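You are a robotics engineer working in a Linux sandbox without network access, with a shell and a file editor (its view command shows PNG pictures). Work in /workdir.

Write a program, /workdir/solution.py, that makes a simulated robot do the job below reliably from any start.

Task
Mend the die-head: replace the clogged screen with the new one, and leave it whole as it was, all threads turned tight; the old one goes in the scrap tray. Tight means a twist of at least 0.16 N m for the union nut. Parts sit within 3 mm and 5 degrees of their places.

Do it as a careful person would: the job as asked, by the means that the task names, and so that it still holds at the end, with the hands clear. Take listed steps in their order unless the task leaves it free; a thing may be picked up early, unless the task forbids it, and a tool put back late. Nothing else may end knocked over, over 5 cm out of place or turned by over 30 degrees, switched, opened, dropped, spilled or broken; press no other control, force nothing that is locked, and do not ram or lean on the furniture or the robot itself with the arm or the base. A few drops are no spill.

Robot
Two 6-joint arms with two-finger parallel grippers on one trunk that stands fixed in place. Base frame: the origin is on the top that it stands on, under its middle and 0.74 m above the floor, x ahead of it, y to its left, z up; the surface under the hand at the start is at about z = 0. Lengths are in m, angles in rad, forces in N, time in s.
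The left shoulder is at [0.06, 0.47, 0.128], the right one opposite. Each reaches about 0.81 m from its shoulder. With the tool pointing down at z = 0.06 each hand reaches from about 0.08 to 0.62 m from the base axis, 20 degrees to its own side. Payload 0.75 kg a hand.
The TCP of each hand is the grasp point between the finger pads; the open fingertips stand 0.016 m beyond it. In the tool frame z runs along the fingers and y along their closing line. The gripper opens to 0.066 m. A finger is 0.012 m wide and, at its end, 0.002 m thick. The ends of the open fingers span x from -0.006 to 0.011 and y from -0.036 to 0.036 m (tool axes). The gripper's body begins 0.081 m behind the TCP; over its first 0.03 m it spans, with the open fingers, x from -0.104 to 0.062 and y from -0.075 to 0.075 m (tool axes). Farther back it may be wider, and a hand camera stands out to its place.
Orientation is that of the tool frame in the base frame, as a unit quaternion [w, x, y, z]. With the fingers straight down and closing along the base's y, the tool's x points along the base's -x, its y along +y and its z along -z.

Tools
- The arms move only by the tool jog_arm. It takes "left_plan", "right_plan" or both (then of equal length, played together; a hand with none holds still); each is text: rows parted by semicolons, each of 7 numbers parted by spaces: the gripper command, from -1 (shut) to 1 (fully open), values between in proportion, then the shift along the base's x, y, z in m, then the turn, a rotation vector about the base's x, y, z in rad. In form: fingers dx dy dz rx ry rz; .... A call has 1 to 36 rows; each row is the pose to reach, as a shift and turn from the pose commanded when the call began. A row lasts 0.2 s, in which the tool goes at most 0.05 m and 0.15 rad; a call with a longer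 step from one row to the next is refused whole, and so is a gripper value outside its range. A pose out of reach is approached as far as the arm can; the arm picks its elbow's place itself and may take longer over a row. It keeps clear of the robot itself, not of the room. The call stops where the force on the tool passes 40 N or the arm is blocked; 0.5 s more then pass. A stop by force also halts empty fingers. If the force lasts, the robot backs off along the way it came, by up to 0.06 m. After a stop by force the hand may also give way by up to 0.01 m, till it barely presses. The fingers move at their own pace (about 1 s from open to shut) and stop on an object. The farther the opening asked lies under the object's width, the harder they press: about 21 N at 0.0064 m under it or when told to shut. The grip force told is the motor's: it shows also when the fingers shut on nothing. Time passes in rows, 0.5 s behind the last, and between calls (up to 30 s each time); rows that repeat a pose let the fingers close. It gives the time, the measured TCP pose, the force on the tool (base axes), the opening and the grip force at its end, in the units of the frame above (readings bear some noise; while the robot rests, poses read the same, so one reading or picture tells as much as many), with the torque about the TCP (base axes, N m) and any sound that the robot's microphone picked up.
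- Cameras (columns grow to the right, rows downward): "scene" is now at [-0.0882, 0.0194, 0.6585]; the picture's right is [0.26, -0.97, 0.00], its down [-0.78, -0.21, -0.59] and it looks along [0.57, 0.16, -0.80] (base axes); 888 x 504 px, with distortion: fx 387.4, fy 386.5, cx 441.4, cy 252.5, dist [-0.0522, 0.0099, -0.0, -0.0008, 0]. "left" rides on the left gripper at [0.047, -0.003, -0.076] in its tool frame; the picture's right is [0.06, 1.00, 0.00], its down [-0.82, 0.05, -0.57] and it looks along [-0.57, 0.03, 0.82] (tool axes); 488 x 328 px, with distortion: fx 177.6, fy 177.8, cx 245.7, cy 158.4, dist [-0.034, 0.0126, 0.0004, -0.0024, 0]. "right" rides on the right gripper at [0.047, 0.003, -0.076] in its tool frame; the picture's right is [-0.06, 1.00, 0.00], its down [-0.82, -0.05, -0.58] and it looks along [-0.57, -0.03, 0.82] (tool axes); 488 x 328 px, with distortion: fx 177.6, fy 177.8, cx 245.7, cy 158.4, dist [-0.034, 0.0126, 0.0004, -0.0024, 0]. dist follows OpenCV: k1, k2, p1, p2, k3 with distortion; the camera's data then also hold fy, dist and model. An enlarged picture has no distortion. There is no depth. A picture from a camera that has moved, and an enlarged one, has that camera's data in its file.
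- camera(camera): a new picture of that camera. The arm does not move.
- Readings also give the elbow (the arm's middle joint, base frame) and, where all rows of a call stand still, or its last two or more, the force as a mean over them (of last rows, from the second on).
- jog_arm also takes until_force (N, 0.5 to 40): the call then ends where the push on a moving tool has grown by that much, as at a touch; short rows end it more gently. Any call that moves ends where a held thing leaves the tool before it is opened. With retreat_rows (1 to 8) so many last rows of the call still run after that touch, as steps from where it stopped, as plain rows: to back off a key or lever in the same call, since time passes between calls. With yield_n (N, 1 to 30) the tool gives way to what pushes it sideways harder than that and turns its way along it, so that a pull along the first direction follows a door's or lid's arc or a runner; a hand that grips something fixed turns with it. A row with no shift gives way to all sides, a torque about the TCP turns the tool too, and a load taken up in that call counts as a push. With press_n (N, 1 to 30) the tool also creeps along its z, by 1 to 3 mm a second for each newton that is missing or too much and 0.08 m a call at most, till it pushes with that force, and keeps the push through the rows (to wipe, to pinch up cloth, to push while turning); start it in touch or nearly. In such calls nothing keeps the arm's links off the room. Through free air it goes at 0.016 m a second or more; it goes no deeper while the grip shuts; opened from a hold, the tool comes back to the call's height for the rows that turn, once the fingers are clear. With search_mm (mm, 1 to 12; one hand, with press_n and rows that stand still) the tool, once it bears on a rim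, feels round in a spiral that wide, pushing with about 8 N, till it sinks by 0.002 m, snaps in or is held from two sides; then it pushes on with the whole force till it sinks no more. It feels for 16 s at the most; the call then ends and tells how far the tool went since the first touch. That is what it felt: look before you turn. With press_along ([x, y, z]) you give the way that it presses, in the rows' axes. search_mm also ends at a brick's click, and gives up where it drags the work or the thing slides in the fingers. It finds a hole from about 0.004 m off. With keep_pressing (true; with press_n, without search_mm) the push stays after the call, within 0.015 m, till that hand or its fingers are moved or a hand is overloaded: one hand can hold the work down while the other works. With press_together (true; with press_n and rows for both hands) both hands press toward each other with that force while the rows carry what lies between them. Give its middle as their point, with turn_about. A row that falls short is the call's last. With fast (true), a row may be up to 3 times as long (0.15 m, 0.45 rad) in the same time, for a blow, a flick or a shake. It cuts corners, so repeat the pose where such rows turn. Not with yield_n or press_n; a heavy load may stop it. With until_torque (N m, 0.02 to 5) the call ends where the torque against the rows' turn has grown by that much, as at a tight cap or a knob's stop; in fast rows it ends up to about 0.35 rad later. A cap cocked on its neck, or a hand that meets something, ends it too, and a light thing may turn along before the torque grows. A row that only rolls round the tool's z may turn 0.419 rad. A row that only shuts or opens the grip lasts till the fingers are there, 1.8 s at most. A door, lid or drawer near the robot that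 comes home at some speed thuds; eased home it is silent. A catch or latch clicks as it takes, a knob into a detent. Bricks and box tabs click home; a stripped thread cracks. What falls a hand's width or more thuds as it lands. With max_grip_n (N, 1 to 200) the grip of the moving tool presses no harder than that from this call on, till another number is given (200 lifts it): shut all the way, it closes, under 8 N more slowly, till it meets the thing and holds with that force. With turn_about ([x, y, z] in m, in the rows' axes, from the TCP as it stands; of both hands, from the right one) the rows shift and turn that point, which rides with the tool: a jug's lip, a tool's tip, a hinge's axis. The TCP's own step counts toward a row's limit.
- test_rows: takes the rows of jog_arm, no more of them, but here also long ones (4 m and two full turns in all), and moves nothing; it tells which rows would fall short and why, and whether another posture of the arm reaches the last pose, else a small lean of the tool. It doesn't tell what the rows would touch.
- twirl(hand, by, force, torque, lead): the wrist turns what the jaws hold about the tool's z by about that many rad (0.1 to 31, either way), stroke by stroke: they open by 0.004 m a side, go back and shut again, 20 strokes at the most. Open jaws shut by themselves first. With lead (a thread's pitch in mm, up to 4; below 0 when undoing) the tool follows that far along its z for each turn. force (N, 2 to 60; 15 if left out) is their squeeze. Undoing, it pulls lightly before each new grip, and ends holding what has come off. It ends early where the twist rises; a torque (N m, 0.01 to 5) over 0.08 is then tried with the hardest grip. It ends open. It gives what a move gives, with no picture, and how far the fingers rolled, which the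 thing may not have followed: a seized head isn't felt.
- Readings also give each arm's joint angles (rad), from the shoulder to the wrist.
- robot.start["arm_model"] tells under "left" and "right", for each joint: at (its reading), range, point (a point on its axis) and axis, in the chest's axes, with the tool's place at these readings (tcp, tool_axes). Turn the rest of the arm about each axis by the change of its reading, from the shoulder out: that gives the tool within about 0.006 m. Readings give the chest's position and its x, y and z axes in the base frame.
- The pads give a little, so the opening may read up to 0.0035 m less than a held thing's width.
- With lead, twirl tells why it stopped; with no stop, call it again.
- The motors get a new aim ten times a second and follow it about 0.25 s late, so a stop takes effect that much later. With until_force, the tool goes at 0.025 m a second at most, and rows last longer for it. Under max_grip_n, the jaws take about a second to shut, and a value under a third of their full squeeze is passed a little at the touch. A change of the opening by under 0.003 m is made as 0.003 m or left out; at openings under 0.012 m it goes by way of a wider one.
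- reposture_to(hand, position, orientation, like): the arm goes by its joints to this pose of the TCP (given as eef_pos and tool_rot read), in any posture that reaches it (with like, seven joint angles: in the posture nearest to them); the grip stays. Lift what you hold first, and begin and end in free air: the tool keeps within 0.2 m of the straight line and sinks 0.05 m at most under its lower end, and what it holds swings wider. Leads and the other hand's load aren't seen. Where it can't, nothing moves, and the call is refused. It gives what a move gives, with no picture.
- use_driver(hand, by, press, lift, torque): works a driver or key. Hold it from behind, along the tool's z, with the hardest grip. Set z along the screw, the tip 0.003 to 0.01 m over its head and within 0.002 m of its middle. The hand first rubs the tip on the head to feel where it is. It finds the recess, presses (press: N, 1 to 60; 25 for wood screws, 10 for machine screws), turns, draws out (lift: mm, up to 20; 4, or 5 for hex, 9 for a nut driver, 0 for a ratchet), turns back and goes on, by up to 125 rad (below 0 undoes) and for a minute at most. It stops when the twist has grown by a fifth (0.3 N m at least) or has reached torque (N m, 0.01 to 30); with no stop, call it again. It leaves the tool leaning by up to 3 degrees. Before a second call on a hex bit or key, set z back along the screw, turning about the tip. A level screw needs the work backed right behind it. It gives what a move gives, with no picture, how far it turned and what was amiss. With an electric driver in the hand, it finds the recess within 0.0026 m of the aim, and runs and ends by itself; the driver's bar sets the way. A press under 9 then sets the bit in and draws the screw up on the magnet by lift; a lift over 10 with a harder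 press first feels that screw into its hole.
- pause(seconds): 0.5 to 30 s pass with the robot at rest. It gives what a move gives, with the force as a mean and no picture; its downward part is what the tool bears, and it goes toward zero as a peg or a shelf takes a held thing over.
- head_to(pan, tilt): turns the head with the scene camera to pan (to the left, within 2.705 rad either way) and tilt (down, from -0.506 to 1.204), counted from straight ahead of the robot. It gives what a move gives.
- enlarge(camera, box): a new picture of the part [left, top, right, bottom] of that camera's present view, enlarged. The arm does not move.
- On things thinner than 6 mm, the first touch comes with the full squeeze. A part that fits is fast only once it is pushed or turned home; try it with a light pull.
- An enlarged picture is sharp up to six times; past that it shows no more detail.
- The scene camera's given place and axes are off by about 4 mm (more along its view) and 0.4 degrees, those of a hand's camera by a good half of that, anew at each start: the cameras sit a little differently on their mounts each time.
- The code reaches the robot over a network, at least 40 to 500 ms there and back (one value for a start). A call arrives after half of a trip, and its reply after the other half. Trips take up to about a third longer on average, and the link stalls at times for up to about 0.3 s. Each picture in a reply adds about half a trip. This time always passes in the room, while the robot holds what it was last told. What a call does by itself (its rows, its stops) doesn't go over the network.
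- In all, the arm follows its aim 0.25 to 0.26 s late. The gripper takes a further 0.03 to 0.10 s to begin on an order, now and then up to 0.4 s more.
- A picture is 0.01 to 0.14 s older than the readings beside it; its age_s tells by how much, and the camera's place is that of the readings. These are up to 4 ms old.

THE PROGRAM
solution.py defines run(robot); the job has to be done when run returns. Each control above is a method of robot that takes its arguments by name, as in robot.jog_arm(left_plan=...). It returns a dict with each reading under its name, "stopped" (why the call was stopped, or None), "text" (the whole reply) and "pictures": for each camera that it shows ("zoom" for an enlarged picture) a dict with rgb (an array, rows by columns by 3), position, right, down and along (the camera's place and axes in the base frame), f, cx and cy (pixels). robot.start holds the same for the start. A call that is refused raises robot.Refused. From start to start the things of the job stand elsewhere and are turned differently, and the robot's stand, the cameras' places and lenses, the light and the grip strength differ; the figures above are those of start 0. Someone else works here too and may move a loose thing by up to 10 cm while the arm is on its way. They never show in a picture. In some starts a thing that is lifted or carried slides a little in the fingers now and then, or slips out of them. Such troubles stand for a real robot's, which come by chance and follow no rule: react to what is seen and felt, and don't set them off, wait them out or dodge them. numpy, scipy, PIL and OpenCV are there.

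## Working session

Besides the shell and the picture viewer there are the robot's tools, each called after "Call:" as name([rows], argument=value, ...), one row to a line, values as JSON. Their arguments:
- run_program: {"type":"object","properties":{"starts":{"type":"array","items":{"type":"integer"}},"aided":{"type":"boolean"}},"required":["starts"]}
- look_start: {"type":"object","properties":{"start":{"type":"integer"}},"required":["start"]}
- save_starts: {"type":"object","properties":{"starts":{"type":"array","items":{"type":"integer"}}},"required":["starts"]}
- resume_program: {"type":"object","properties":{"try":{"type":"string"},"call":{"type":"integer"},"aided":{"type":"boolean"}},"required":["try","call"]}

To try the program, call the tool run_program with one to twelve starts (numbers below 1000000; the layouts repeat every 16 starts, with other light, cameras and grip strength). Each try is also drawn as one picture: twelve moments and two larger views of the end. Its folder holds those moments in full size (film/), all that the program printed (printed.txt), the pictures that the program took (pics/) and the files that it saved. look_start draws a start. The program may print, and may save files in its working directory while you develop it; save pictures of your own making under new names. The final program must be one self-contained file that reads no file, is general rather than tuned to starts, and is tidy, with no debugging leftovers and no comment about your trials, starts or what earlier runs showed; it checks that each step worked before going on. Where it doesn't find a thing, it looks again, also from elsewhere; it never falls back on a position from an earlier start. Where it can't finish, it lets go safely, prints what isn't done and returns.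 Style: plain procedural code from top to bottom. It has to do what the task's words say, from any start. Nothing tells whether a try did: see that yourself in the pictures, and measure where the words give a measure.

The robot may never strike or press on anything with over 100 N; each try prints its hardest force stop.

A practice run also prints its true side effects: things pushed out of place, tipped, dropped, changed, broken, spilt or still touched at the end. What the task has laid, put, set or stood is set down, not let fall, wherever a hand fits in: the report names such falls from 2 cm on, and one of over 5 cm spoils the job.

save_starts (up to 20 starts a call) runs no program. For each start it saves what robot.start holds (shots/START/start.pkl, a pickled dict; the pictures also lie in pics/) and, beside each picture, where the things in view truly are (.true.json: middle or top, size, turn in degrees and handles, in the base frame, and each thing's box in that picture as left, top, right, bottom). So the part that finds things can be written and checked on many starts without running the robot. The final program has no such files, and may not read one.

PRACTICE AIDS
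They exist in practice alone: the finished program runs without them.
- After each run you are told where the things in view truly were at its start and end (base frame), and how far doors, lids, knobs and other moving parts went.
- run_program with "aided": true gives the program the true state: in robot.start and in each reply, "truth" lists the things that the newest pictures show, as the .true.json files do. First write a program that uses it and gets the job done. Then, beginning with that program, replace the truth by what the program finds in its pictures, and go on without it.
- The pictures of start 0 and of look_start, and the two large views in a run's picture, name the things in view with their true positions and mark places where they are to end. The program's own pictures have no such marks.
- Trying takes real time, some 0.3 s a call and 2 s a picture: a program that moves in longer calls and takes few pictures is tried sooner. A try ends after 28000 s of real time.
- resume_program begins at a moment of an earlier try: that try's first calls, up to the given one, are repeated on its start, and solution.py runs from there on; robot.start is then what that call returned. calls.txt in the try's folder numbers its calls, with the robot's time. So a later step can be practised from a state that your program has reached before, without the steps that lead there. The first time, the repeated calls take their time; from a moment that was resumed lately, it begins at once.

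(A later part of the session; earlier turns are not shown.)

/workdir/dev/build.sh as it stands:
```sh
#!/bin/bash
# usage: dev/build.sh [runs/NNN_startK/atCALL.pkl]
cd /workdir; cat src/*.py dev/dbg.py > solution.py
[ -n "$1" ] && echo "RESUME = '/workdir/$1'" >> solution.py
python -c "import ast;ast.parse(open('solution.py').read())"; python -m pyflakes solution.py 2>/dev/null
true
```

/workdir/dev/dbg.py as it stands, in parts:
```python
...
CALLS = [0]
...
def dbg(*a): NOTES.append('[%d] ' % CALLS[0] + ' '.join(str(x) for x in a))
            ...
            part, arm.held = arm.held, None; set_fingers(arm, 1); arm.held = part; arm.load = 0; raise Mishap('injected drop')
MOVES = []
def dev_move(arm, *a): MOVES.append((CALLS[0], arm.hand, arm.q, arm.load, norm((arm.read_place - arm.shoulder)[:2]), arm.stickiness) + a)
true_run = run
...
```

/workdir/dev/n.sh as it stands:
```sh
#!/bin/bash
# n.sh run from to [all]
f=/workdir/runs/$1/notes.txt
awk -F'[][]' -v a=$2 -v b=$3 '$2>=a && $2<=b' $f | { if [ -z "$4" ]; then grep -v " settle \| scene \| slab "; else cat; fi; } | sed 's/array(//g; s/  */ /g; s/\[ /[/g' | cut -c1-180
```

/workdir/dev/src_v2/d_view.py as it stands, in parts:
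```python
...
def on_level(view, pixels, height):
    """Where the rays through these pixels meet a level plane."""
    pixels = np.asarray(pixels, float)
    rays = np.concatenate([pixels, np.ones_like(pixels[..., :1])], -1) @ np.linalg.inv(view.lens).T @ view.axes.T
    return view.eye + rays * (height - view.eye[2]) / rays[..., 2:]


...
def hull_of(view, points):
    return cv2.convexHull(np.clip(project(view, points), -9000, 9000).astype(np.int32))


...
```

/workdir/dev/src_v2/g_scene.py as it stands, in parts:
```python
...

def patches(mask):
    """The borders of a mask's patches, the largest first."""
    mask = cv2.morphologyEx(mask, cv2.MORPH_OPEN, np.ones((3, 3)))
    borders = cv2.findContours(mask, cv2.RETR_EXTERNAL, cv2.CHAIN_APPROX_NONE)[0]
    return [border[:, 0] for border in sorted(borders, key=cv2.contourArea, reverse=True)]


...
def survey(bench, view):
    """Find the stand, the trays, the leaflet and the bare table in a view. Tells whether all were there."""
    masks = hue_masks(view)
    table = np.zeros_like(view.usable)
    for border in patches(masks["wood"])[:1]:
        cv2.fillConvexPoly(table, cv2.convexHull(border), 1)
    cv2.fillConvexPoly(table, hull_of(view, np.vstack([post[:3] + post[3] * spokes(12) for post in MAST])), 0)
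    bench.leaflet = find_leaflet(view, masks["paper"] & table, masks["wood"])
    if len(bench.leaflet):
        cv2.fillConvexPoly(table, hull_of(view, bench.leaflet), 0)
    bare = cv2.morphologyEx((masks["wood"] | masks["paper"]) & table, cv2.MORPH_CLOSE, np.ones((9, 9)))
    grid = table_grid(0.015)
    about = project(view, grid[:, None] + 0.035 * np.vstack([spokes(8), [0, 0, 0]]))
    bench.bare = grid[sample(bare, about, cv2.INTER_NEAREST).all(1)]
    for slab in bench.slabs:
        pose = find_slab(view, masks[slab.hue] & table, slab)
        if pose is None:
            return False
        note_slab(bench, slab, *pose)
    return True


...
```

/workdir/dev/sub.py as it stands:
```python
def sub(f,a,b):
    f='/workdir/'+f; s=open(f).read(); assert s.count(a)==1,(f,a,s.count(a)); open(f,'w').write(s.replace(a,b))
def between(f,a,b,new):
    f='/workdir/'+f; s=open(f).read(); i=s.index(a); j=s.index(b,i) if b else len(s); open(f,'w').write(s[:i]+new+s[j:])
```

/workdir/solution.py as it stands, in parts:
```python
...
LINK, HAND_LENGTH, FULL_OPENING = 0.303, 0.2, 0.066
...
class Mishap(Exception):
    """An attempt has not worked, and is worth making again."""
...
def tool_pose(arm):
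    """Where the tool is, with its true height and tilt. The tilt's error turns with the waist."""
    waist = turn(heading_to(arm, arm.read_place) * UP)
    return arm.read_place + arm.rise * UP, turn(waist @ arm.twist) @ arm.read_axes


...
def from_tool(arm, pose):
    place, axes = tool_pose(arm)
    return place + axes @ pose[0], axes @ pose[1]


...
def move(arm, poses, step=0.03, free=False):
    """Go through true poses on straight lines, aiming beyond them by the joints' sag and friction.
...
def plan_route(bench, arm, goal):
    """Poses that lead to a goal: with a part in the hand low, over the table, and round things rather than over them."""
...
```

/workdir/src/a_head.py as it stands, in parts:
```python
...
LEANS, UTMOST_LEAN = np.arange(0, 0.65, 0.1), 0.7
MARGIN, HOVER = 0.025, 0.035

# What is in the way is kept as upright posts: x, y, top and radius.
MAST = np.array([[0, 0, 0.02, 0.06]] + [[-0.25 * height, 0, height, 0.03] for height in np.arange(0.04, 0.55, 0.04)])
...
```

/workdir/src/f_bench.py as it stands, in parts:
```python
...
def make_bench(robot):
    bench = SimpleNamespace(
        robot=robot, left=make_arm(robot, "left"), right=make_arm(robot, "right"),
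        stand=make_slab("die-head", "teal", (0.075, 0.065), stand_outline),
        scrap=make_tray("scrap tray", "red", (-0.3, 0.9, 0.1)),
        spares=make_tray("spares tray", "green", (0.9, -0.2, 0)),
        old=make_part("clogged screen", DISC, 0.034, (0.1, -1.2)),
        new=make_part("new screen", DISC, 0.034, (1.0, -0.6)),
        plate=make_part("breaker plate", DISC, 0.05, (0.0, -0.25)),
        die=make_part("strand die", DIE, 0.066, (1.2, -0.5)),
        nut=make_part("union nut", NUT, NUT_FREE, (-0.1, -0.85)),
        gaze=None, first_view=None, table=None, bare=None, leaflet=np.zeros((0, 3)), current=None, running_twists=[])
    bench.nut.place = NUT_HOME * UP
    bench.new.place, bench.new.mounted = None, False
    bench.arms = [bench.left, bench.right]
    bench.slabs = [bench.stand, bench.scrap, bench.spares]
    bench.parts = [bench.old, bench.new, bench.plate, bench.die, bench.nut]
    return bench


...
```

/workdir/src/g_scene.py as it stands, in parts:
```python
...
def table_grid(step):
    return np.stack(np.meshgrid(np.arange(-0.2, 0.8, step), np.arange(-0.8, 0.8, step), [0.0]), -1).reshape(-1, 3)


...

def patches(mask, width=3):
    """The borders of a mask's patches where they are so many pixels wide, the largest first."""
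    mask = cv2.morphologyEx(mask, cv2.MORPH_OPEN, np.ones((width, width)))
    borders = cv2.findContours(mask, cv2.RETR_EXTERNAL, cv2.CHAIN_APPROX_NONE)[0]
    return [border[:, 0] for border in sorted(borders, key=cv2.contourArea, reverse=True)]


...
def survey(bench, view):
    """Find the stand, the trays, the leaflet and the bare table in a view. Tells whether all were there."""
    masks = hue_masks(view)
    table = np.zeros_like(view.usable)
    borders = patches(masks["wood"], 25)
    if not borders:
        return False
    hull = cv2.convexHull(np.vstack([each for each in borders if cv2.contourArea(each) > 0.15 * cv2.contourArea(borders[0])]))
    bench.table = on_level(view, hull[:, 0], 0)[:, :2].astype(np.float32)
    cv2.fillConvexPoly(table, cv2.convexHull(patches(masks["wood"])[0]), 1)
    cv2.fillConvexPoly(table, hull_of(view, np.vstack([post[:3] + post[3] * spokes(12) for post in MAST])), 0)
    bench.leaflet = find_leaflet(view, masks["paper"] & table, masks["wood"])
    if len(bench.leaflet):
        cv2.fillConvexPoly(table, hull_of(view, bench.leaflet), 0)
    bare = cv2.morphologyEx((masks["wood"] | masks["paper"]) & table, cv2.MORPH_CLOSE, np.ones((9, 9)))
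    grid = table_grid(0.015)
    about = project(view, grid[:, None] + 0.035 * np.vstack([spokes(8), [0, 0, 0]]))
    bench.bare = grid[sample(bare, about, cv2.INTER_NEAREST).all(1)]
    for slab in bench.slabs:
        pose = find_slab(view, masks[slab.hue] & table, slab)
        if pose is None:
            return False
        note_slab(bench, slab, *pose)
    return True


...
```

View /workdir/my/a.png

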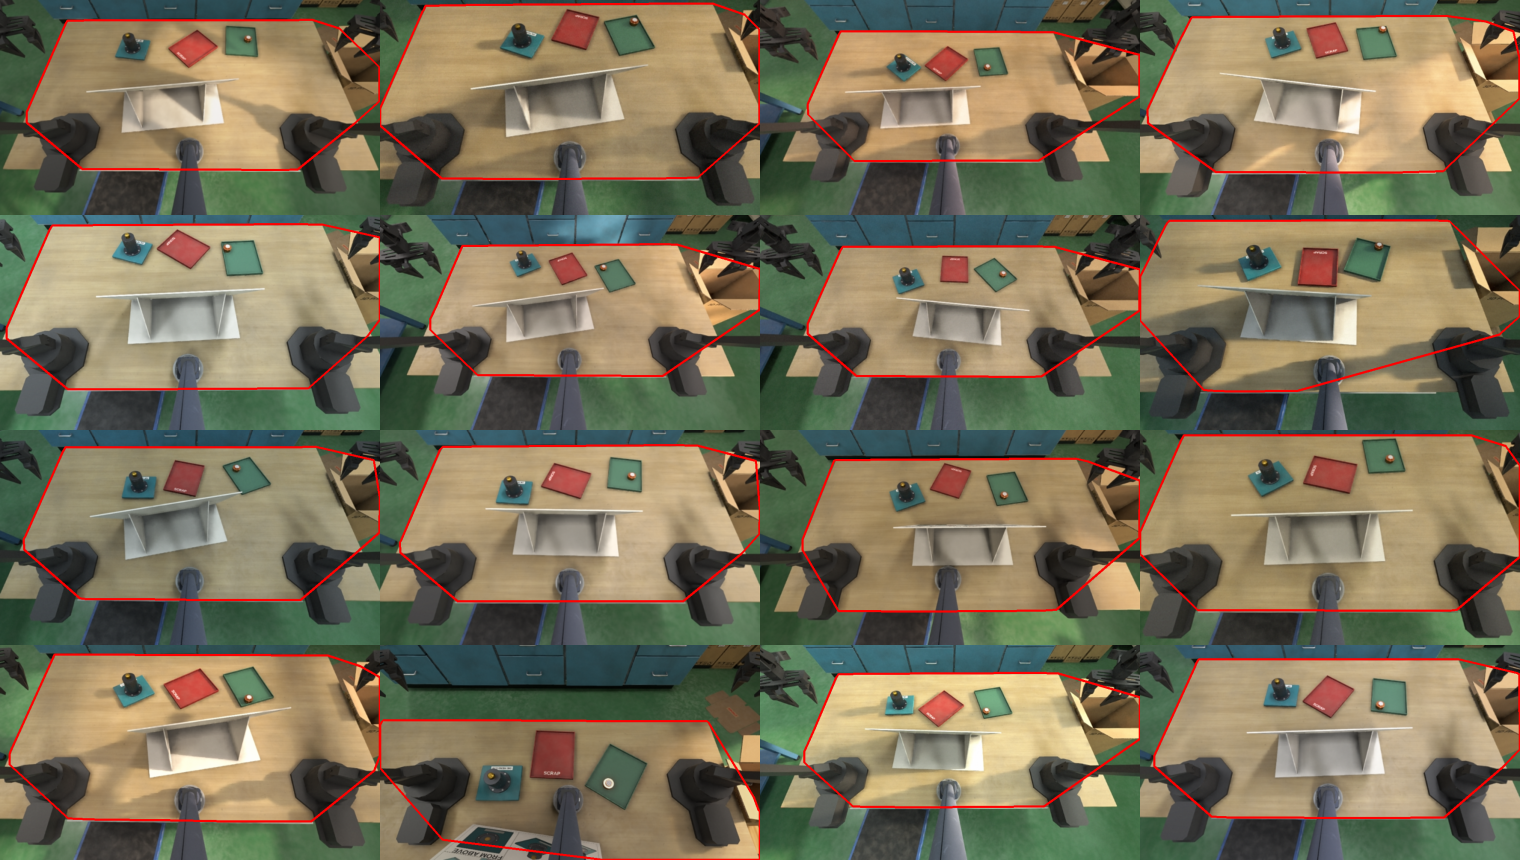

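```bash
cd /workdir; python - <<'E'
exec(open('dev/sub.py').read())
between('src/g_scene.py','''    borders = patches(masks["wood"], 25)''','''    cv2.fillConvexPoly(table, hull_of(view, np.vstack([post''','''    for border in patches(masks["wood"])[:1]:
        hull = cv2.convexHull(border)[:, 0]
        cv2.fillConvexPoly(table, hull, 1)
        bench.table = on_level(view, hull, 0)[:, :2].clip(*WORK_AREA).astype(np.float32)
''')
sub('src/g_scene.py','''def patches(mask, width=3):
    """The borders of a mask's patches where they are so many pixels wide, the largest first."""
    mask = cv2.morphologyEx(mask, cv2.MORPH_OPEN, np.ones((width, width)))''','''def patches(mask):
    """The borders of a mask's patches, the largest first."""
    mask = cv2.morphologyEx(mask, cv2.MORPH_OPEN, np.ones((3, 3)))''')
sub('src/g_scene.py',"    return np.stack(np.meshgrid(np.arange(-0.2, 0.8, step), np.arange(-0.8, 0.8, step), [0.0]), -1).reshape(-1, 3)",
"    xs, ys = (np.arange(low, high, step) for low, high in WORK_AREA.T)\n    return np.stack(np.meshgrid(xs, ys, [0.0]), -1).reshape(-1, 3)")
sub('src/a_head.py',"MARGIN, HOVER = 0.025, 0.035\n","MARGIN, HOVER = 0.025, 0.035\nWORK_AREA = np.array([[-0.2, -0.68], [0.8, 0.68]])\n")
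sub('src/f_bench.py',"(0.1, -1.2)","(0.15, -1.2)")
sub('src/f_bench.py',"(1.0, -0.6)","(1.1, -0.6)")
sub('src/f_bench.py',"(0.0, -0.25)","(0.1, -0.25)")
sub('src/f_bench.py',"(1.2, -0.5)","(1.3, -0.5)")
sub('src/f_bench.py',"(-0.1, -0.85)","(0.0, -0.85)")
E
dev/build.sh; timeout 570 python dev/t6.py | cut -c1-150
```

```text
16 5s n:R32/4/0 n:L38/0/0 u:L40/0/0 s:L40/0/0 b:L40/0/0 c:L32/4/0 n:L33/0/0 b:L40/0/0 s:L40/0/0 u:L40/0/0
17 6s n:R27/3/-9 n:L34/3/0 u:L38/1/0 s:L40/0/0 b:L40/0/0 c:L30/5/0 n:L36/0/0 b:L40/0/0 s:L40/0/0 u:L38/1/0
18 6s n:R17/5/9 n:L33/3/0 u:L40/0/0 s:L40/0/0 b:L40/0/0 c:L24/5/-6 n:L35/0/-3 b:L40/0/0 s:L40/0/0 u:L40/0/0
19 6s n:R-1/3/0 n:L23/4/0 u:L37/1/0 s:L38/1/0 b:L38/0/0 c:L19/6/-6 n:L36/0/-3 b:L38/0/0 s:L38/1/0 u:L37/1/0
20 6s n:R27/3/-9 n:L34/3/0 u:L36/2/0 s:L36/2/0 b:L38/1/0 c:L30/5/0 n:L36/1/-3 b:L38/1/0 s:L36/2/0 u:L36/2/0
21 5s n:R14/6/9 n:L38/1/0 u:L36/2/0 s:L36/2/0 b:L38/1/0 c:L30/5/0 n:L36/1/-3 b:L38/1/0 s:L36/2/0 u:L36/2/0
22 6s n:R36/0/0 n:L36/2/0 u:L40/0/0 s:L40/0/0 b:L40/0/0 c:L32/4/0 n:L38/0/-3 b:L40/0/0 s:L40/0/0 u:L40/0/0
23 5s n:R28/5/3 n:L28/4/0 u:L40/0/0 s:L40/0/0 b:L40/0/0 c:L32/4/0 n:L38/0/-3 b:L40/0/0 s:L40/0/0 u:L40/0/0
24 5s n:R32/4/0 n:L28/4/0 u:L40/0/0 s:L40/0/0 b:L40/0/0 c:L36/2/0 n:L35/0/-6 b:L40/0/0 s:L40/0/0 u:L40/0/0
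25 5s n:R32/4/0 n:L28/4/0 u:L40/0/0 s:L40/0/0 b:L40/0/0 c:L36/2/0 n:L36/0/3 b:L40/0/0 s:L40/0/0 u:L40/0/0
26 6s n:R37/1/0 n:L38/1/0 u:L40/0/0 s:L40/0/0 b:L40/0/0 c:L34/3/0 n:L35/0/-6 b:L40/0/0 s:L40/0/0 u:L40/0/0
27 6s n:R33/3/0 n:L38/1/0 u:L40/0/0 s:L40/0/0 b:L40/0/0 c:L36/2/0 n:L33/0/9 b:L40/0/0 s:L40/0/0 u:L40/0/0
28 6s n:R21/2/0 n:L21/4/-3 u:L40/0/0 s:L40/0/0 b:L40/0/0 c:L32/4/0 n:L38/0/-3 b:L40/0/0 s:L40/0/0 u:L40/0/0
29 3s n:L28/3/0 u:L40/0/0 s:L40/0/0 b:L40/0/0 c:L40/0/0 n:L40/0/0 b:L40/0/0 s:L40/0/0 u:L40/0/0
30 6s n:R27/3/-9 n:L28/4/3 u:L40/0/0 s:L40/0/0 b:L40/0/0 c:L40/0/0 n:L38/0/-3 b:L40/0/0 s:L40/0/0 u:L40/0/0
31 6s n:R22/0/3 n:L17/4/3 u:L40/0/0 s:L40/0/0 b:L40/0/0 c:L34/3/0 n:L35/0/6 b:L40/0/0 s:L40/0/0 u:L40/0/0
45 4s n:L29/3/0 u:L40/0/0 s:L40/0/0 b:L40/0/0 c:L40/0/0 n:L32/0/3 b:L40/0/0 s:L40/0/0 u:L40/0/0
61 3s n:L28/3/0 u:L40/0/0 s:L40/0/0 b:L40/0/0 c:L40/0/0 n:L40/0/0 b:L40/0/0 s:L40/0/0 u:L40/0/0
```

Call:
run_program(starts=[13,6,1,7,8,9], aided=true)

```text
start 13: the program ran to its end; ended at 668 s after 448 calls; force stops 0; side effects: none; picture: runs/026_start13/film.png
truly, at the start (base frame, m): die head stand middle [0.067, 0.247, 0.02], turned 90.0 degrees; new screen middle [0.062, -0.144, 0.015], turned -104.0 degrees; strand die middle [0.067, 0.247, 0.083], turned 90.0 degrees; union nut middle [0.067, 0.247, 0.053], turned 90.0 degrees; scrap tray top [0.183, 0.058, 0.004], turned -92.0 degrees
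truly, at the end (base frame, m): die head stand middle [0.067, 0.247, 0.02], turned 90.0 degrees; strand die middle [0.067, 0.248, 0.083], turned 85.0 degrees; union nut middle [0.067, 0.247, 0.053], turned -61.0 degrees; clogged screen middle [0.182, 0.059, 0.015], turned 104.0 degrees; scrap tray top [0.183, 0.058, 0.004], turned -92.0 degrees
The new screen is in, the union nut is tight, and the clogged screen is in the scrap tray.
ENDED 448 t 667.0

start 6: the program ran to its end; ended at 810 s after 526 calls; force stops 0; side effects: none; picture: runs/026_start6/film.png
truly, at the start (base frame, m): die head stand middle [0.451, 0.231, 0.02], turned 114.0 degrees; new screen middle [0.497, -0.313, 0.015], turned -97.0 degrees; strand die middle [0.451, 0.231, 0.083], turned 114.0 degrees; union nut middle [0.451, 0.231, 0.053], turned 114.0 degrees; scrap tray top [0.546, -0.035, 0.004], turned 88.0 degrees; die head leaflet middle [0.193, -0.047, 0.133], turned 84.0 degrees; scrap tray middle [0.546, -0.035, 0.006], turned 88.0 degrees; spares tray middle [0.504, -0.271, 0.006], turned 123.0 degrees
truly, at the end (base frame, m): die head stand middle [0.451, 0.231, 0.02], turned 114.0 degrees; strand die middle [0.451, 0.232, 0.083], turned 113.0 degrees; union nut middle [0.451, 0.231, 0.053], turned -35.0 degrees; clogged screen middle [0.502, 0.006, 0.015], turned 64.0 degrees; scrap tray top [0.546, -0.035, 0.004], turned 88.0 degrees; spares tray middle [0.504, -0.271, 0.006], turned 123.0 degrees
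The new screen is in, the union nut is tight, and the clogged screen is in the scrap tray.
ENDED 526 t 809.4

start 1: the program ran to its end; ended at 721 s after 472 calls; force stops 0; side effects: none; picture: runs/026_start1/film.png
truly, at the start (base frame, m): die head stand middle [0.497, 0.202, 0.02], turned 69.0 degrees; new screen middle [0.608, -0.293, 0.015], turned -160.0 degrees; strand die middle [0.497, 0.202, 0.083], turned 69.0 degrees; union nut middle [0.497, 0.202, 0.053], turned 69.0 degrees; scrap tray top [0.577, -0.031, 0.004], turned 70.0 degrees; die head leaflet middle [0.203, 0.026, 0.133], turned 99.0 degrees; scrap tray middle [0.577, -0.031, 0.006], turned 70.0 degrees; spares tray middle [0.54, -0.261, 0.006], turned 104.0 degrees
truly, at the end (base frame, m): die head stand middle [0.497, 0.202, 0.02], turned 69.0 degrees; strand die middle [0.497, 0.202, 0.083], turned 69.0 degrees; union nut middle [0.497, 0.202, 0.053], turned -82.0 degrees; clogged screen middle [0.536, 0.025, 0.015], turned 57.0 degrees; scrap tray top [0.577, -0.031, 0.004], turned 70.0 degrees; spares tray middle [0.54, -0.261, 0.006], turned 104.0 degrees
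The new screen is in, the union nut is tight, and the clogged screen is in the scrap tray.
ENDED 472 t 720.2

start 7: the program ran to its end; ended at 925 s after 512 calls; force stops 0; side effects: none; picture: runs/026_start7/film.png
truly, at the start (base frame, m): die head stand middle [0.464, 0.301, 0.02], turned 119.0 degrees; new screen middle [0.557, -0.224, 0.015], turned -93.0 degrees; strand die middle [0.464, 0.301, 0.083], turned 119.0 degrees; union nut middle [0.464, 0.301, 0.053], turned 119.0 degrees; scrap tray top [0.45, 0.043, 0.004], turned 87.0 degrees; die head leaflet middle [0.208, 0.106, 0.133], turned 86.0 degrees; scrap tray middle [0.45, 0.043, 0.006], turned 87.0 degrees; spares tray middle [0.494, -0.171, 0.006], turned 71.0 degrees
truly, at the end (base frame, m): die head stand middle [0.464, 0.301, 0.02], turned 119.0 degrees; strand die middle [0.464, 0.302, 0.083], turned 119.0 degrees; union nut middle [0.464, 0.301, 0.053], turned -72.0 degrees; clogged screen middle [0.421, 0.081, 0.015], turned 60.0 degrees; scrap tray top [0.45, 0.043, 0.004], turned 87.0 degrees
The new screen is in, the union nut is tight, and the clogged screen is in the scrap tray.
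ENDED 512 t 923.0

start 8: the program ran to its end; ended at 862 s after 482 calls; force stops 0; side effects: none; picture: runs/026_start8/film.png
truly, at the start (base frame, m): die head stand middle [0.451, 0.244, 0.02], turned 89.0 degrees; new screen middle [0.57, -0.236, 0.015], turned -62.0 degrees; strand die middle [0.451, 0.244, 0.083], turned 89.0 degrees; union nut middle [0.451, 0.244, 0.053], turned 89.0 degrees; scrap tray top [0.515, 0.027, 0.004], turned -104.0 degrees; die head leaflet middle [0.224, 0.069, 0.133], turned 101.0 degrees; scrap tray middle [0.515, 0.027, 0.006], turned -104.0 degrees; spares tray middle [0.532, -0.282, 0.006], turned 113.0 degrees
truly, at the end (base frame, m): die head stand middle [0.451, 0.244, 0.02], turned 89.0 degrees; strand die middle [0.451, 0.244, 0.083], turned 89.0 degrees; union nut middle [0.451, 0.244, 0.053], turned -75.0 degrees; clogged screen middle [0.478, 0.063, 0.015], turned 75.0 degrees; scrap tray top [0.515, 0.027, 0.004], turned -104.0 degrees; spares tray middle [0.532, -0.282, 0.006], turned 113.0 degrees
The new screen is in, the union nut is tight, and the clogged screen is in the scrap tray.
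ENDED 482 t 860.0

start 9: the program ran to its end; ended at 866 s after 500 calls; force stops 0; side effects: none; picture: runs/026_start9/film.png
truly, at the start (base frame, m): die head stand middle [0.422, 0.257, 0.02], turned 86.0 degrees; new screen middle [0.512, -0.3, 0.015], turned -87.0 degrees; strand die middle [0.422, 0.257, 0.083], turned 86.0 degrees; union nut middle [0.422, 0.257, 0.053], turned 86.0 degrees; scrap tray top [0.496, 0.015, 0.004], turned 159.0 degrees; die head leaflet middle [0.208, 0.015, 0.133], turned 89.0 degrees; scrap tray middle [0.496, 0.015, 0.006], turned 159.0 degrees; spares tray middle [0.535, -0.273, 0.006], turned 81.0 degrees
truly, at the end (base frame, m): die head stand middle [0.422, 0.257, 0.02], turned 86.0 degrees; strand die middle [0.423, 0.257, 0.083], turned 87.0 degrees; union nut middle [0.422, 0.257, 0.053], turned -66.0 degrees; clogged screen middle [0.47, 0.056, 0.015], turned 72.0 degrees; scrap tray top [0.496, 0.015, 0.004], turned 159.0 degrees; spares tray middle [0.535, -0.273, 0.006], turned 81.0 degrees
Mishap: the breaker plate has slipped from the hand
The new screen is in, the union nut is tight, and the clogged screen is in the scrap tray.
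ENDED 500 t 864.7
```

```bash
cd /workdir; cp -r src dev/src_v3; python - <<'E'
exec(open('dev/sub.py').read())
sub('dev/dbg.py',"MOVES = []\n","""SLIP = dict(carry=0, axis=0, seed=0, most=6)
true_travel, true_hold = travel, hold_on_axis
def dev_rng(arm):
    return np.random.default_rng([SLIP['seed'], CALLS[0], int(abs(arm.q[0]) * 1e5)])
def dev_release(arm, poses):
    SLIP['most'] -= 1; part, arm.held = arm.held, None; arm.load = 0
    dbg('INJECT', part.name, from_tool(arm, arm.hold)[0] * 1000)
    arm.grip = min(1, 2 * (part.shape.width + .008) / FULL_OPENING - 1)
    move(arm, poses); arm.held = part; raise Mishap('injected ' + part.name)
def travel(bench, arm, goal):
    rng = dev_rng(arm)
    if arm.held and SLIP['most'] and rng.random() < SLIP['carry']:
        route = plan_route(bench, arm, goal); k = int(rng.integers(1, len(route)))
        move(arm, route[:k]); dev_release(arm, (route[k:] + [goal] * 4)[:4])
    true_travel(bench, arm, goal)
def hold_on_axis(bench, arm, height, within):
    if SLIP['most'] and dev_rng(arm).random() < SLIP['axis']: dev_release(arm, [tool_pose(arm)] * 4)
    true_hold(bench, arm, height, within)
MOVES = []
""")
E
dev/build.sh; echo "SLIP.update(carry=.45, axis=.1, seed=1)" >> solution.py
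```

```text
(no output)
```

Call:
run_program(starts=[10,11,12,15], aided=true)

```text
start 10: the program ran to its end; ended at 1688 s after 495 calls; force stops 0; side effects: none; picture: runs/027_start10/film.png
truly, at the start (base frame, m): die head stand middle [0.416, 0.205, 0.02], turned 113.0 degrees; new screen middle [0.417, -0.283, 0.015], turned 3.0 degrees; strand die middle [0.416, 0.205, 0.083], turned 113.0 degrees; union nut middle [0.416, 0.205, 0.053], turned 113.0 degrees; scrap tray top [0.528, -0.019, 0.004], turned 68.0 degrees; die head leaflet middle [0.158, -0.061, 0.133], turned 90.0 degrees; scrap tray middle [0.528, -0.019, 0.006], turned 68.0 degrees; spares tray middle [0.471, -0.306, 0.006], turned 99.0 degrees
truly, at the end (base frame, m): die head stand middle [0.416, 0.205, 0.02], turned 113.0 degrees; new screen middle [0.49, 0.34, 0.011], turned 78.0 degrees; breaker plate middle [0.416, 0.204, 0.061], turned 115.0 degrees; strand die middle [0.251, 0.246, 0.015], turned 129.0 degrees; union nut middle [0.386, 0.386, 0.031], turned -20.0 degrees; clogged screen middle [0.416, 0.205, 0.045], turned 114.0 degrees; scrap tray top [0.528, -0.019, 0.004], turned 68.0 degrees; spares tray middle [0.471, -0.305, 0.006], turned 99.0 degrees
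Mishap: injected strand die
Mishap: the strand die is lost from sight
Mishap: the strand die is lost from sight
Mishap: the strand die is lost from sight
Mishap: the strand die is lost from sight
Mishap: the strand die is lost from sight
Mishap: the strand die is lost from sight
Mishap: the strand die is lost from sight
Mishap: the strand die is lost from sight
Mishap: the strand die is lost from sight
Stopped, because it went wrong too often. Not done: Take off the union nut, the strand die and the breaker plate. Put the clogged screen in the scrap tray. Put on the new screen, the breaker plate, the strand die and the union nut. Tighten the union nut. Take the hands away and see that the clogged screen lies in the scrap tray.
ENDED 495 t 1688.1

start 11: the program ran to its end; ended at 1522 s after 735 calls; force stops 0; side effects: none; picture: runs/027_start11/film.png
truly, at the start (base frame, m): die head stand middle [0.468, 0.244, 0.02], turned 125.0 degrees; new screen middle [0.572, -0.274, 0.015], turned 111.0 degrees; strand die middle [0.468, 0.244, 0.083], turned 125.0 degrees; union nut middle [0.468, 0.244, 0.053], turned 125.0 degrees; scrap tray top [0.493, -0.012, 0.004], turned 165.0 degrees; die head leaflet middle [0.191, 0.014, 0.133], turned 92.0 degrees; scrap tray middle [0.493, -0.012, 0.006], turned 165.0 degrees
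truly, at the end (base frame, m): die head stand middle [0.468, 0.244, 0.02], turned 125.0 degrees; strand die middle [0.468, 0.244, 0.083], turned -132.0 degrees; union nut middle [0.468, 0.244, 0.053], turned -30.0 degrees; clogged screen middle [0.475, 0.024, 0.015], turned 107.0 degrees; scrap tray top [0.493, -0.012, 0.004], turned 165.0 degrees
Mishap: injected strand die
Mishap: injected strand die
Mishap: injected strand die
Mishap: the strand die has slipped from the hand
Mishap: injected strand die
Mishap: injected strand die
Mishap: injected breaker plate
The new screen is in, the union nut is tight, and the clogged screen is in the scrap tray.
ENDED 735 t 1520.5

start 12: the program ran to its end; ended at 1157 s after 461 calls; force stops 0; side effects: none; picture: runs/027_start12/film.png
truly, at the start (base frame, m): die head stand middle [0.494, 0.258, 0.02], turned 122.0 degrees; new screen middle [0.445, -0.255, 0.015], turned 20.0 degrees; strand die middle [0.494, 0.258, 0.083], turned 122.0 degrees; union nut middle [0.494, 0.258, 0.053], turned 122.0 degrees; scrap tray top [0.515, -0.002, 0.004], turned -149.0 degrees; die head leaflet middle [0.217, -0.044, 0.133], turned 100.0 degrees; scrap tray middle [0.515, -0.002, 0.006], turned -149.0 degrees; spares tray middle [0.528, -0.263, 0.006], turned 109.0 degrees
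truly, at the end (base frame, m): die head stand middle [0.494, 0.258, 0.02], turned 122.0 degrees; new screen middle [0.49, 0.414, 0.011], turned 107.0 degrees; breaker plate middle [0.493, 0.257, 0.061], turned 122.0 degrees; strand die middle [0.555, 0.322, 0.015], turned -95.0 degrees; union nut middle [0.396, 0.412, 0.031], turned 164.0 degrees; clogged screen middle [0.493, 0.258, 0.045], turned 122.0 degrees; scrap tray top [0.515, -0.002, 0.004], turned -149.0 degrees; spares tray middle [0.528, -0.263, 0.006], turned 109.0 degrees
Mishap: injected new screen
Mishap: injected new screen
Mishap: injected new screen
Mishap: injected union nut
Mishap: injected strand die
Mishap: the strand die is lost from sight
Mishap: injected strand die
Mishap: the strand die is badly gripped
Mishap: the strand die is badly gripped
Mishap: the strand die is lost from sight
Stopped, because there is no room to pick up the strand die. Not done: Take off the union nut, the strand die and the breaker plate. Put the clogged screen in the scrap tray. Put on the new screen, the breaker plate, the strand die and the union nut. Tighten the union nut. Take the hands away and see that the clogged screen lies in the scrap tray.
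ENDED 461 t 1156.8

start 15: the program ran to its end; ended at 1026 s after 389 calls; force stops 0; side effects: none; picture: runs/027_start15/film.png
truly, at the start (base frame, m): die head stand middle [0.484, 0.22, 0.02], turned 87.0 degrees; new screen middle [0.422, -0.235, 0.015], turned -39.0 degrees; strand die middle [0.484, 0.22, 0.083], turned 87.0 degrees; union nut middle [0.484, 0.22, 0.053], turned 87.0 degrees; scrap tray top [0.485, -0.002, 0.004], turned -125.0 degrees; die head leaflet middle [0.187, -0.004, 0.133], turned 92.0 degrees; scrap tray middle [0.485, -0.002, 0.006], turned -125.0 degrees; spares tray middle [0.483, -0.286, 0.006], turned 82.0 degrees
truly, at the end (base frame, m): die head stand middle [0.484, 0.22, 0.02], turned 87.0 degrees; new screen middle [0.302, 0.017, 0.011], turned 178.0 degrees; strand die middle [0.484, 0.22, 0.083], turned 87.0 degrees; union nut middle [0.484, 0.22, 0.053], turned 87.0 degrees; scrap tray top [0.485, -0.002, 0.004], turned -125.0 degrees; spares tray middle [0.483, -0.286, 0.006], turned 82.0 degrees
Mishap: the new screen has slipped from the hand
Mishap: injected new screen
Mishap: injected new screen
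Mishap: the new screen is lost from sight
Mishap: injected new screen
Mishap: injected new screen
Mishap: the new screen has slipped from the hand
Mishap: the new screen is lost from sight
Mishap: the new screen is lost from sight
Mishap: injected new screen
Stopped, because it went wrong too often. Not done: Fetch the new screen. Take off the union nut, the strand die and the breaker plate. Put the clogged screen in the scrap tray. Put on the new screen, the breaker plate, the strand die and the union nut. Tighten the union nut. Take the hands away and see that the clogged screen lies in the scrap tray.
ENDED 389 t 1025.9
```

```bash
cd /workdir; for s in 10 12 15; do echo == $s; grep -A1 "MISHAP" runs/027_start$s/notes.txt | grep -v '^--' | sed 's/  */ /g' | paste - - | cut -c1-150; done; n=$(grep -m1 "INJECT" runs/027_start10/notes.txt | sed 's/^\[\([0-9]*\).*/\1/'); dev/n.sh 027_start10 $n $((n+32))
```

```text
== 10
[209] MISHAP injected strand die	[209] truth [('strand die', [0.274, 0.3, 0.015], 112.0, 116)]
[251] MISHAP the strand die is lost from sight	[251] truth [('strand die', [0.251, 0.246, 0.015], 129.0, 116)]
[290] MISHAP the strand die is lost from sight	[290] truth [('strand die', [0.251, 0.246, 0.015], 129.0, 116)]
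[314] MISHAP the strand die is lost from sight	[314] truth [('strand die', [0.251, 0.246, 0.015], 129.0, 116)]
[353] MISHAP the strand die is lost from sight	[353] truth [('strand die', [0.251, 0.246, 0.015], 129.0, 116)]
[392] MISHAP the strand die is lost from sight	[392] truth [('strand die', [0.251, 0.246, 0.015], 129.0, 116)]
[410] MISHAP the strand die is lost from sight	[410] truth [('strand die', [0.251, 0.246, 0.015], 129.0, 116)]
[444] MISHAP the strand die is lost from sight	[444] truth [('strand die', [0.251, 0.246, 0.015], 129.0, 116)]
[471] MISHAP the strand die is lost from sight	[471] truth [('strand die', [0.251, 0.246, 0.015], 129.0, 116)]
[490] MISHAP the strand die is lost from sight	[490] truth [('strand die', [0.251, 0.246, 0.015], 129.0, 116)]
== 12
[53] MISHAP injected new screen	[53] truth [('new screen', [0.404, -0.044, 0.011], 43.0, 0)]
[81] MISHAP injected new screen	[81] truth [('new screen', [0.464, 0.357, 0.011], 84.0, 0)]
[110] MISHAP injected new screen	[110] truth [('new screen', [0.488, 0.406, 0.011], 106.0, 0)]
[249] MISHAP injected union nut	[249] truth [('union nut', [0.396, 0.412, 0.031], 164.0, 0)]
[285] MISHAP injected strand die	[285] truth [('strand die', [0.516, 0.354, 0.022], 142.0, 76)]
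[342] MISHAP the strand die is lost from sight	[342] truth [('strand die', [0.516, 0.354, 0.022], 142.0, 76)]
[366] MISHAP injected strand die	[366] truth [('strand die', [0.559, 0.317, 0.015], -82.0, 116)]
[389] MISHAP the strand die is badly gripped	[389] truth [('strand die', [0.559, 0.316, 0.015], -82.0, 116)]
[412] MISHAP the strand die is badly gripped	[412] truth [('strand die', [0.555, 0.322, 0.015], -90.0, 115)]
[443] MISHAP the strand die is lost from sight	[443] truth [('strand die', [0.555, 0.322, 0.015], -95.0, 116)]
== 15
[24] MISHAP the new screen has slipped from the hand	[24] truth [('new screen', [0.422, -0.237, 0.015], -41.0, 0)]
[56] MISHAP injected new screen	[56] truth [('new screen', [0.427, -0.21, 0.02], -43.0, 19)]
[84] MISHAP injected new screen	[84] truth [('new screen', [0.347, -0.208, 0.011], -109.0, 180)]
[105] MISHAP the new screen is lost from sight	[105] truth [('new screen', [0.387, -0.131, 0.011], -104.0, 180)]
[185] MISHAP injected new screen	[185] truth [('new screen', [0.365, -0.081, 0.011], -89.0, 180)]
[221] MISHAP injected new screen	[221] truth [('new screen', [0.31, 0.013, 0.011], 6.0, 180)]
[299] MISHAP the new screen has slipped from the hand	[299] truth [('new screen', [0.334, 0.045, 0.019], 133.0, 90)]
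[322] MISHAP the new screen is lost from sight	[322] truth [('new screen', [0.334, 0.045, 0.019], 133.0, 90)]
[352] MISHAP the new screen is lost from sight	[352] truth [('new screen', [0.334, 0.045, 0.019], 133.0, 90)]
[381] MISHAP injected new screen	[381] truth [('new screen', [0.302, 0.017, 0.011], 178.0, 180)]
[208] INJECT strand die [403.5 218.4 97.3]
[209] MISHAP injected strand die
[209] truth [('strand die', [0.274, 0.3, 0.015], 112.0, 116)]
[209] ===== take_apart 1 t 377.9
[215] travel left [308.5 546.8 220. ] bow 0.00 top 217 room 25 edge 0
[220] travel left [327.6 277. 151.6] bow 0.00 top 214 room 25 edge 0
[222] rummage strand die [351. 260.1 6. ] ([451.4, 242.5, 29.8]), [-76., -31., -57.])) 0.67
[222] rummage strand die [416.3 203.2 66. ] ([405.4, 211.6, 62.9]), [3., -2., 100.])) 0.43
[223] travel left [410.2 251.7 151.6] bow 0.00 top 151 room 25 edge 0
[225] rummage strand die [435.4 236. 4.6] ([459.9, 235.7, 29.1]), [-86., -36., -36.])) 0.67
[225] part strand die [454.3 241.7 33.5] [-49.6 -20.5] rise -0.9 [1.4 -0.6 0. ] 0.52
[226] travel left [393. 220.7 139.6] bow 0.00 top 148 room 25 edge 0
[228] rummage breaker plate [416.3 203.2 6. ] ([437.1, 189.4, 20.6]), [62., -75., 23.])) 0.85
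[228] rummage breaker plate [415.6 205.6 50. ] ([416.2, 204.7, 49.2]), [-6., 2., 100.])) 0.64
[229] travel left [421.6 198.7 139.6] bow 0.00 top 139 room 25 edge 0
[231] rummage breaker plate [442. 183.4 2.3] ([439.6, 191.8, 17.4]), [5., -6., -100.])) 0.38
[231] travel left [308.5 546.8 220. ] bow 0.00 top 217 room 25 edge 0
[234] changes [[597.2 -910.5 12. ]
[235] travel left [374. 242.4 139.6] bow 0.00 top 216 room 25 edge 0
[237] rummage breaker plate [397.6 225.3 6. ] ([439.2, 183.6, 21.8]), [60., -74., 30.])) 0.89
[237] rummage breaker plate [415.2 203.9 50. ] ([414.7, 204.6, 51.2]), [-2., 0., 100.])) 0.62
[238] travel left [424.1 192.8 139.6] bow 0.00 top 144 room 25 edge 0
[240] rummage breaker plate [444. 177.7 3.8] ([455.3, 152.6, 28.3]), [-33., 78., -53.])) 0.48
```

```bash
cd /workdir; wc -l src/*.py dev/dbg.py; cat dev/build.sh
```

```text
   70 src/a_head.py
  102 src/b_kin.py
  105 src/c_move.py
   48 src/d_view.py
  160 src/e_fit.py
  101 src/f_bench.py
  137 src/g_scene.py
  141 src/g_sight.py
  231 src/h_plan.py
  294 src/i_handle.py
   89 src/j_thread.py
  136 src/k_main.py
   94 dev/dbg.py
 1708 total
#!/bin/bash
# usage: dev/build.sh [runs/NNN_startK/atCALL.pkl]
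cd /workdir; cat src/*.py dev/dbg.py > solution.py
[ -n "$1" ] && echo "RESUME = '/workdir/$1'" >> solution.py
python -c "import ast;ast.parse(open('solution.py').read())"; python -m pyflakes solution.py 2>/dev/null
true
```

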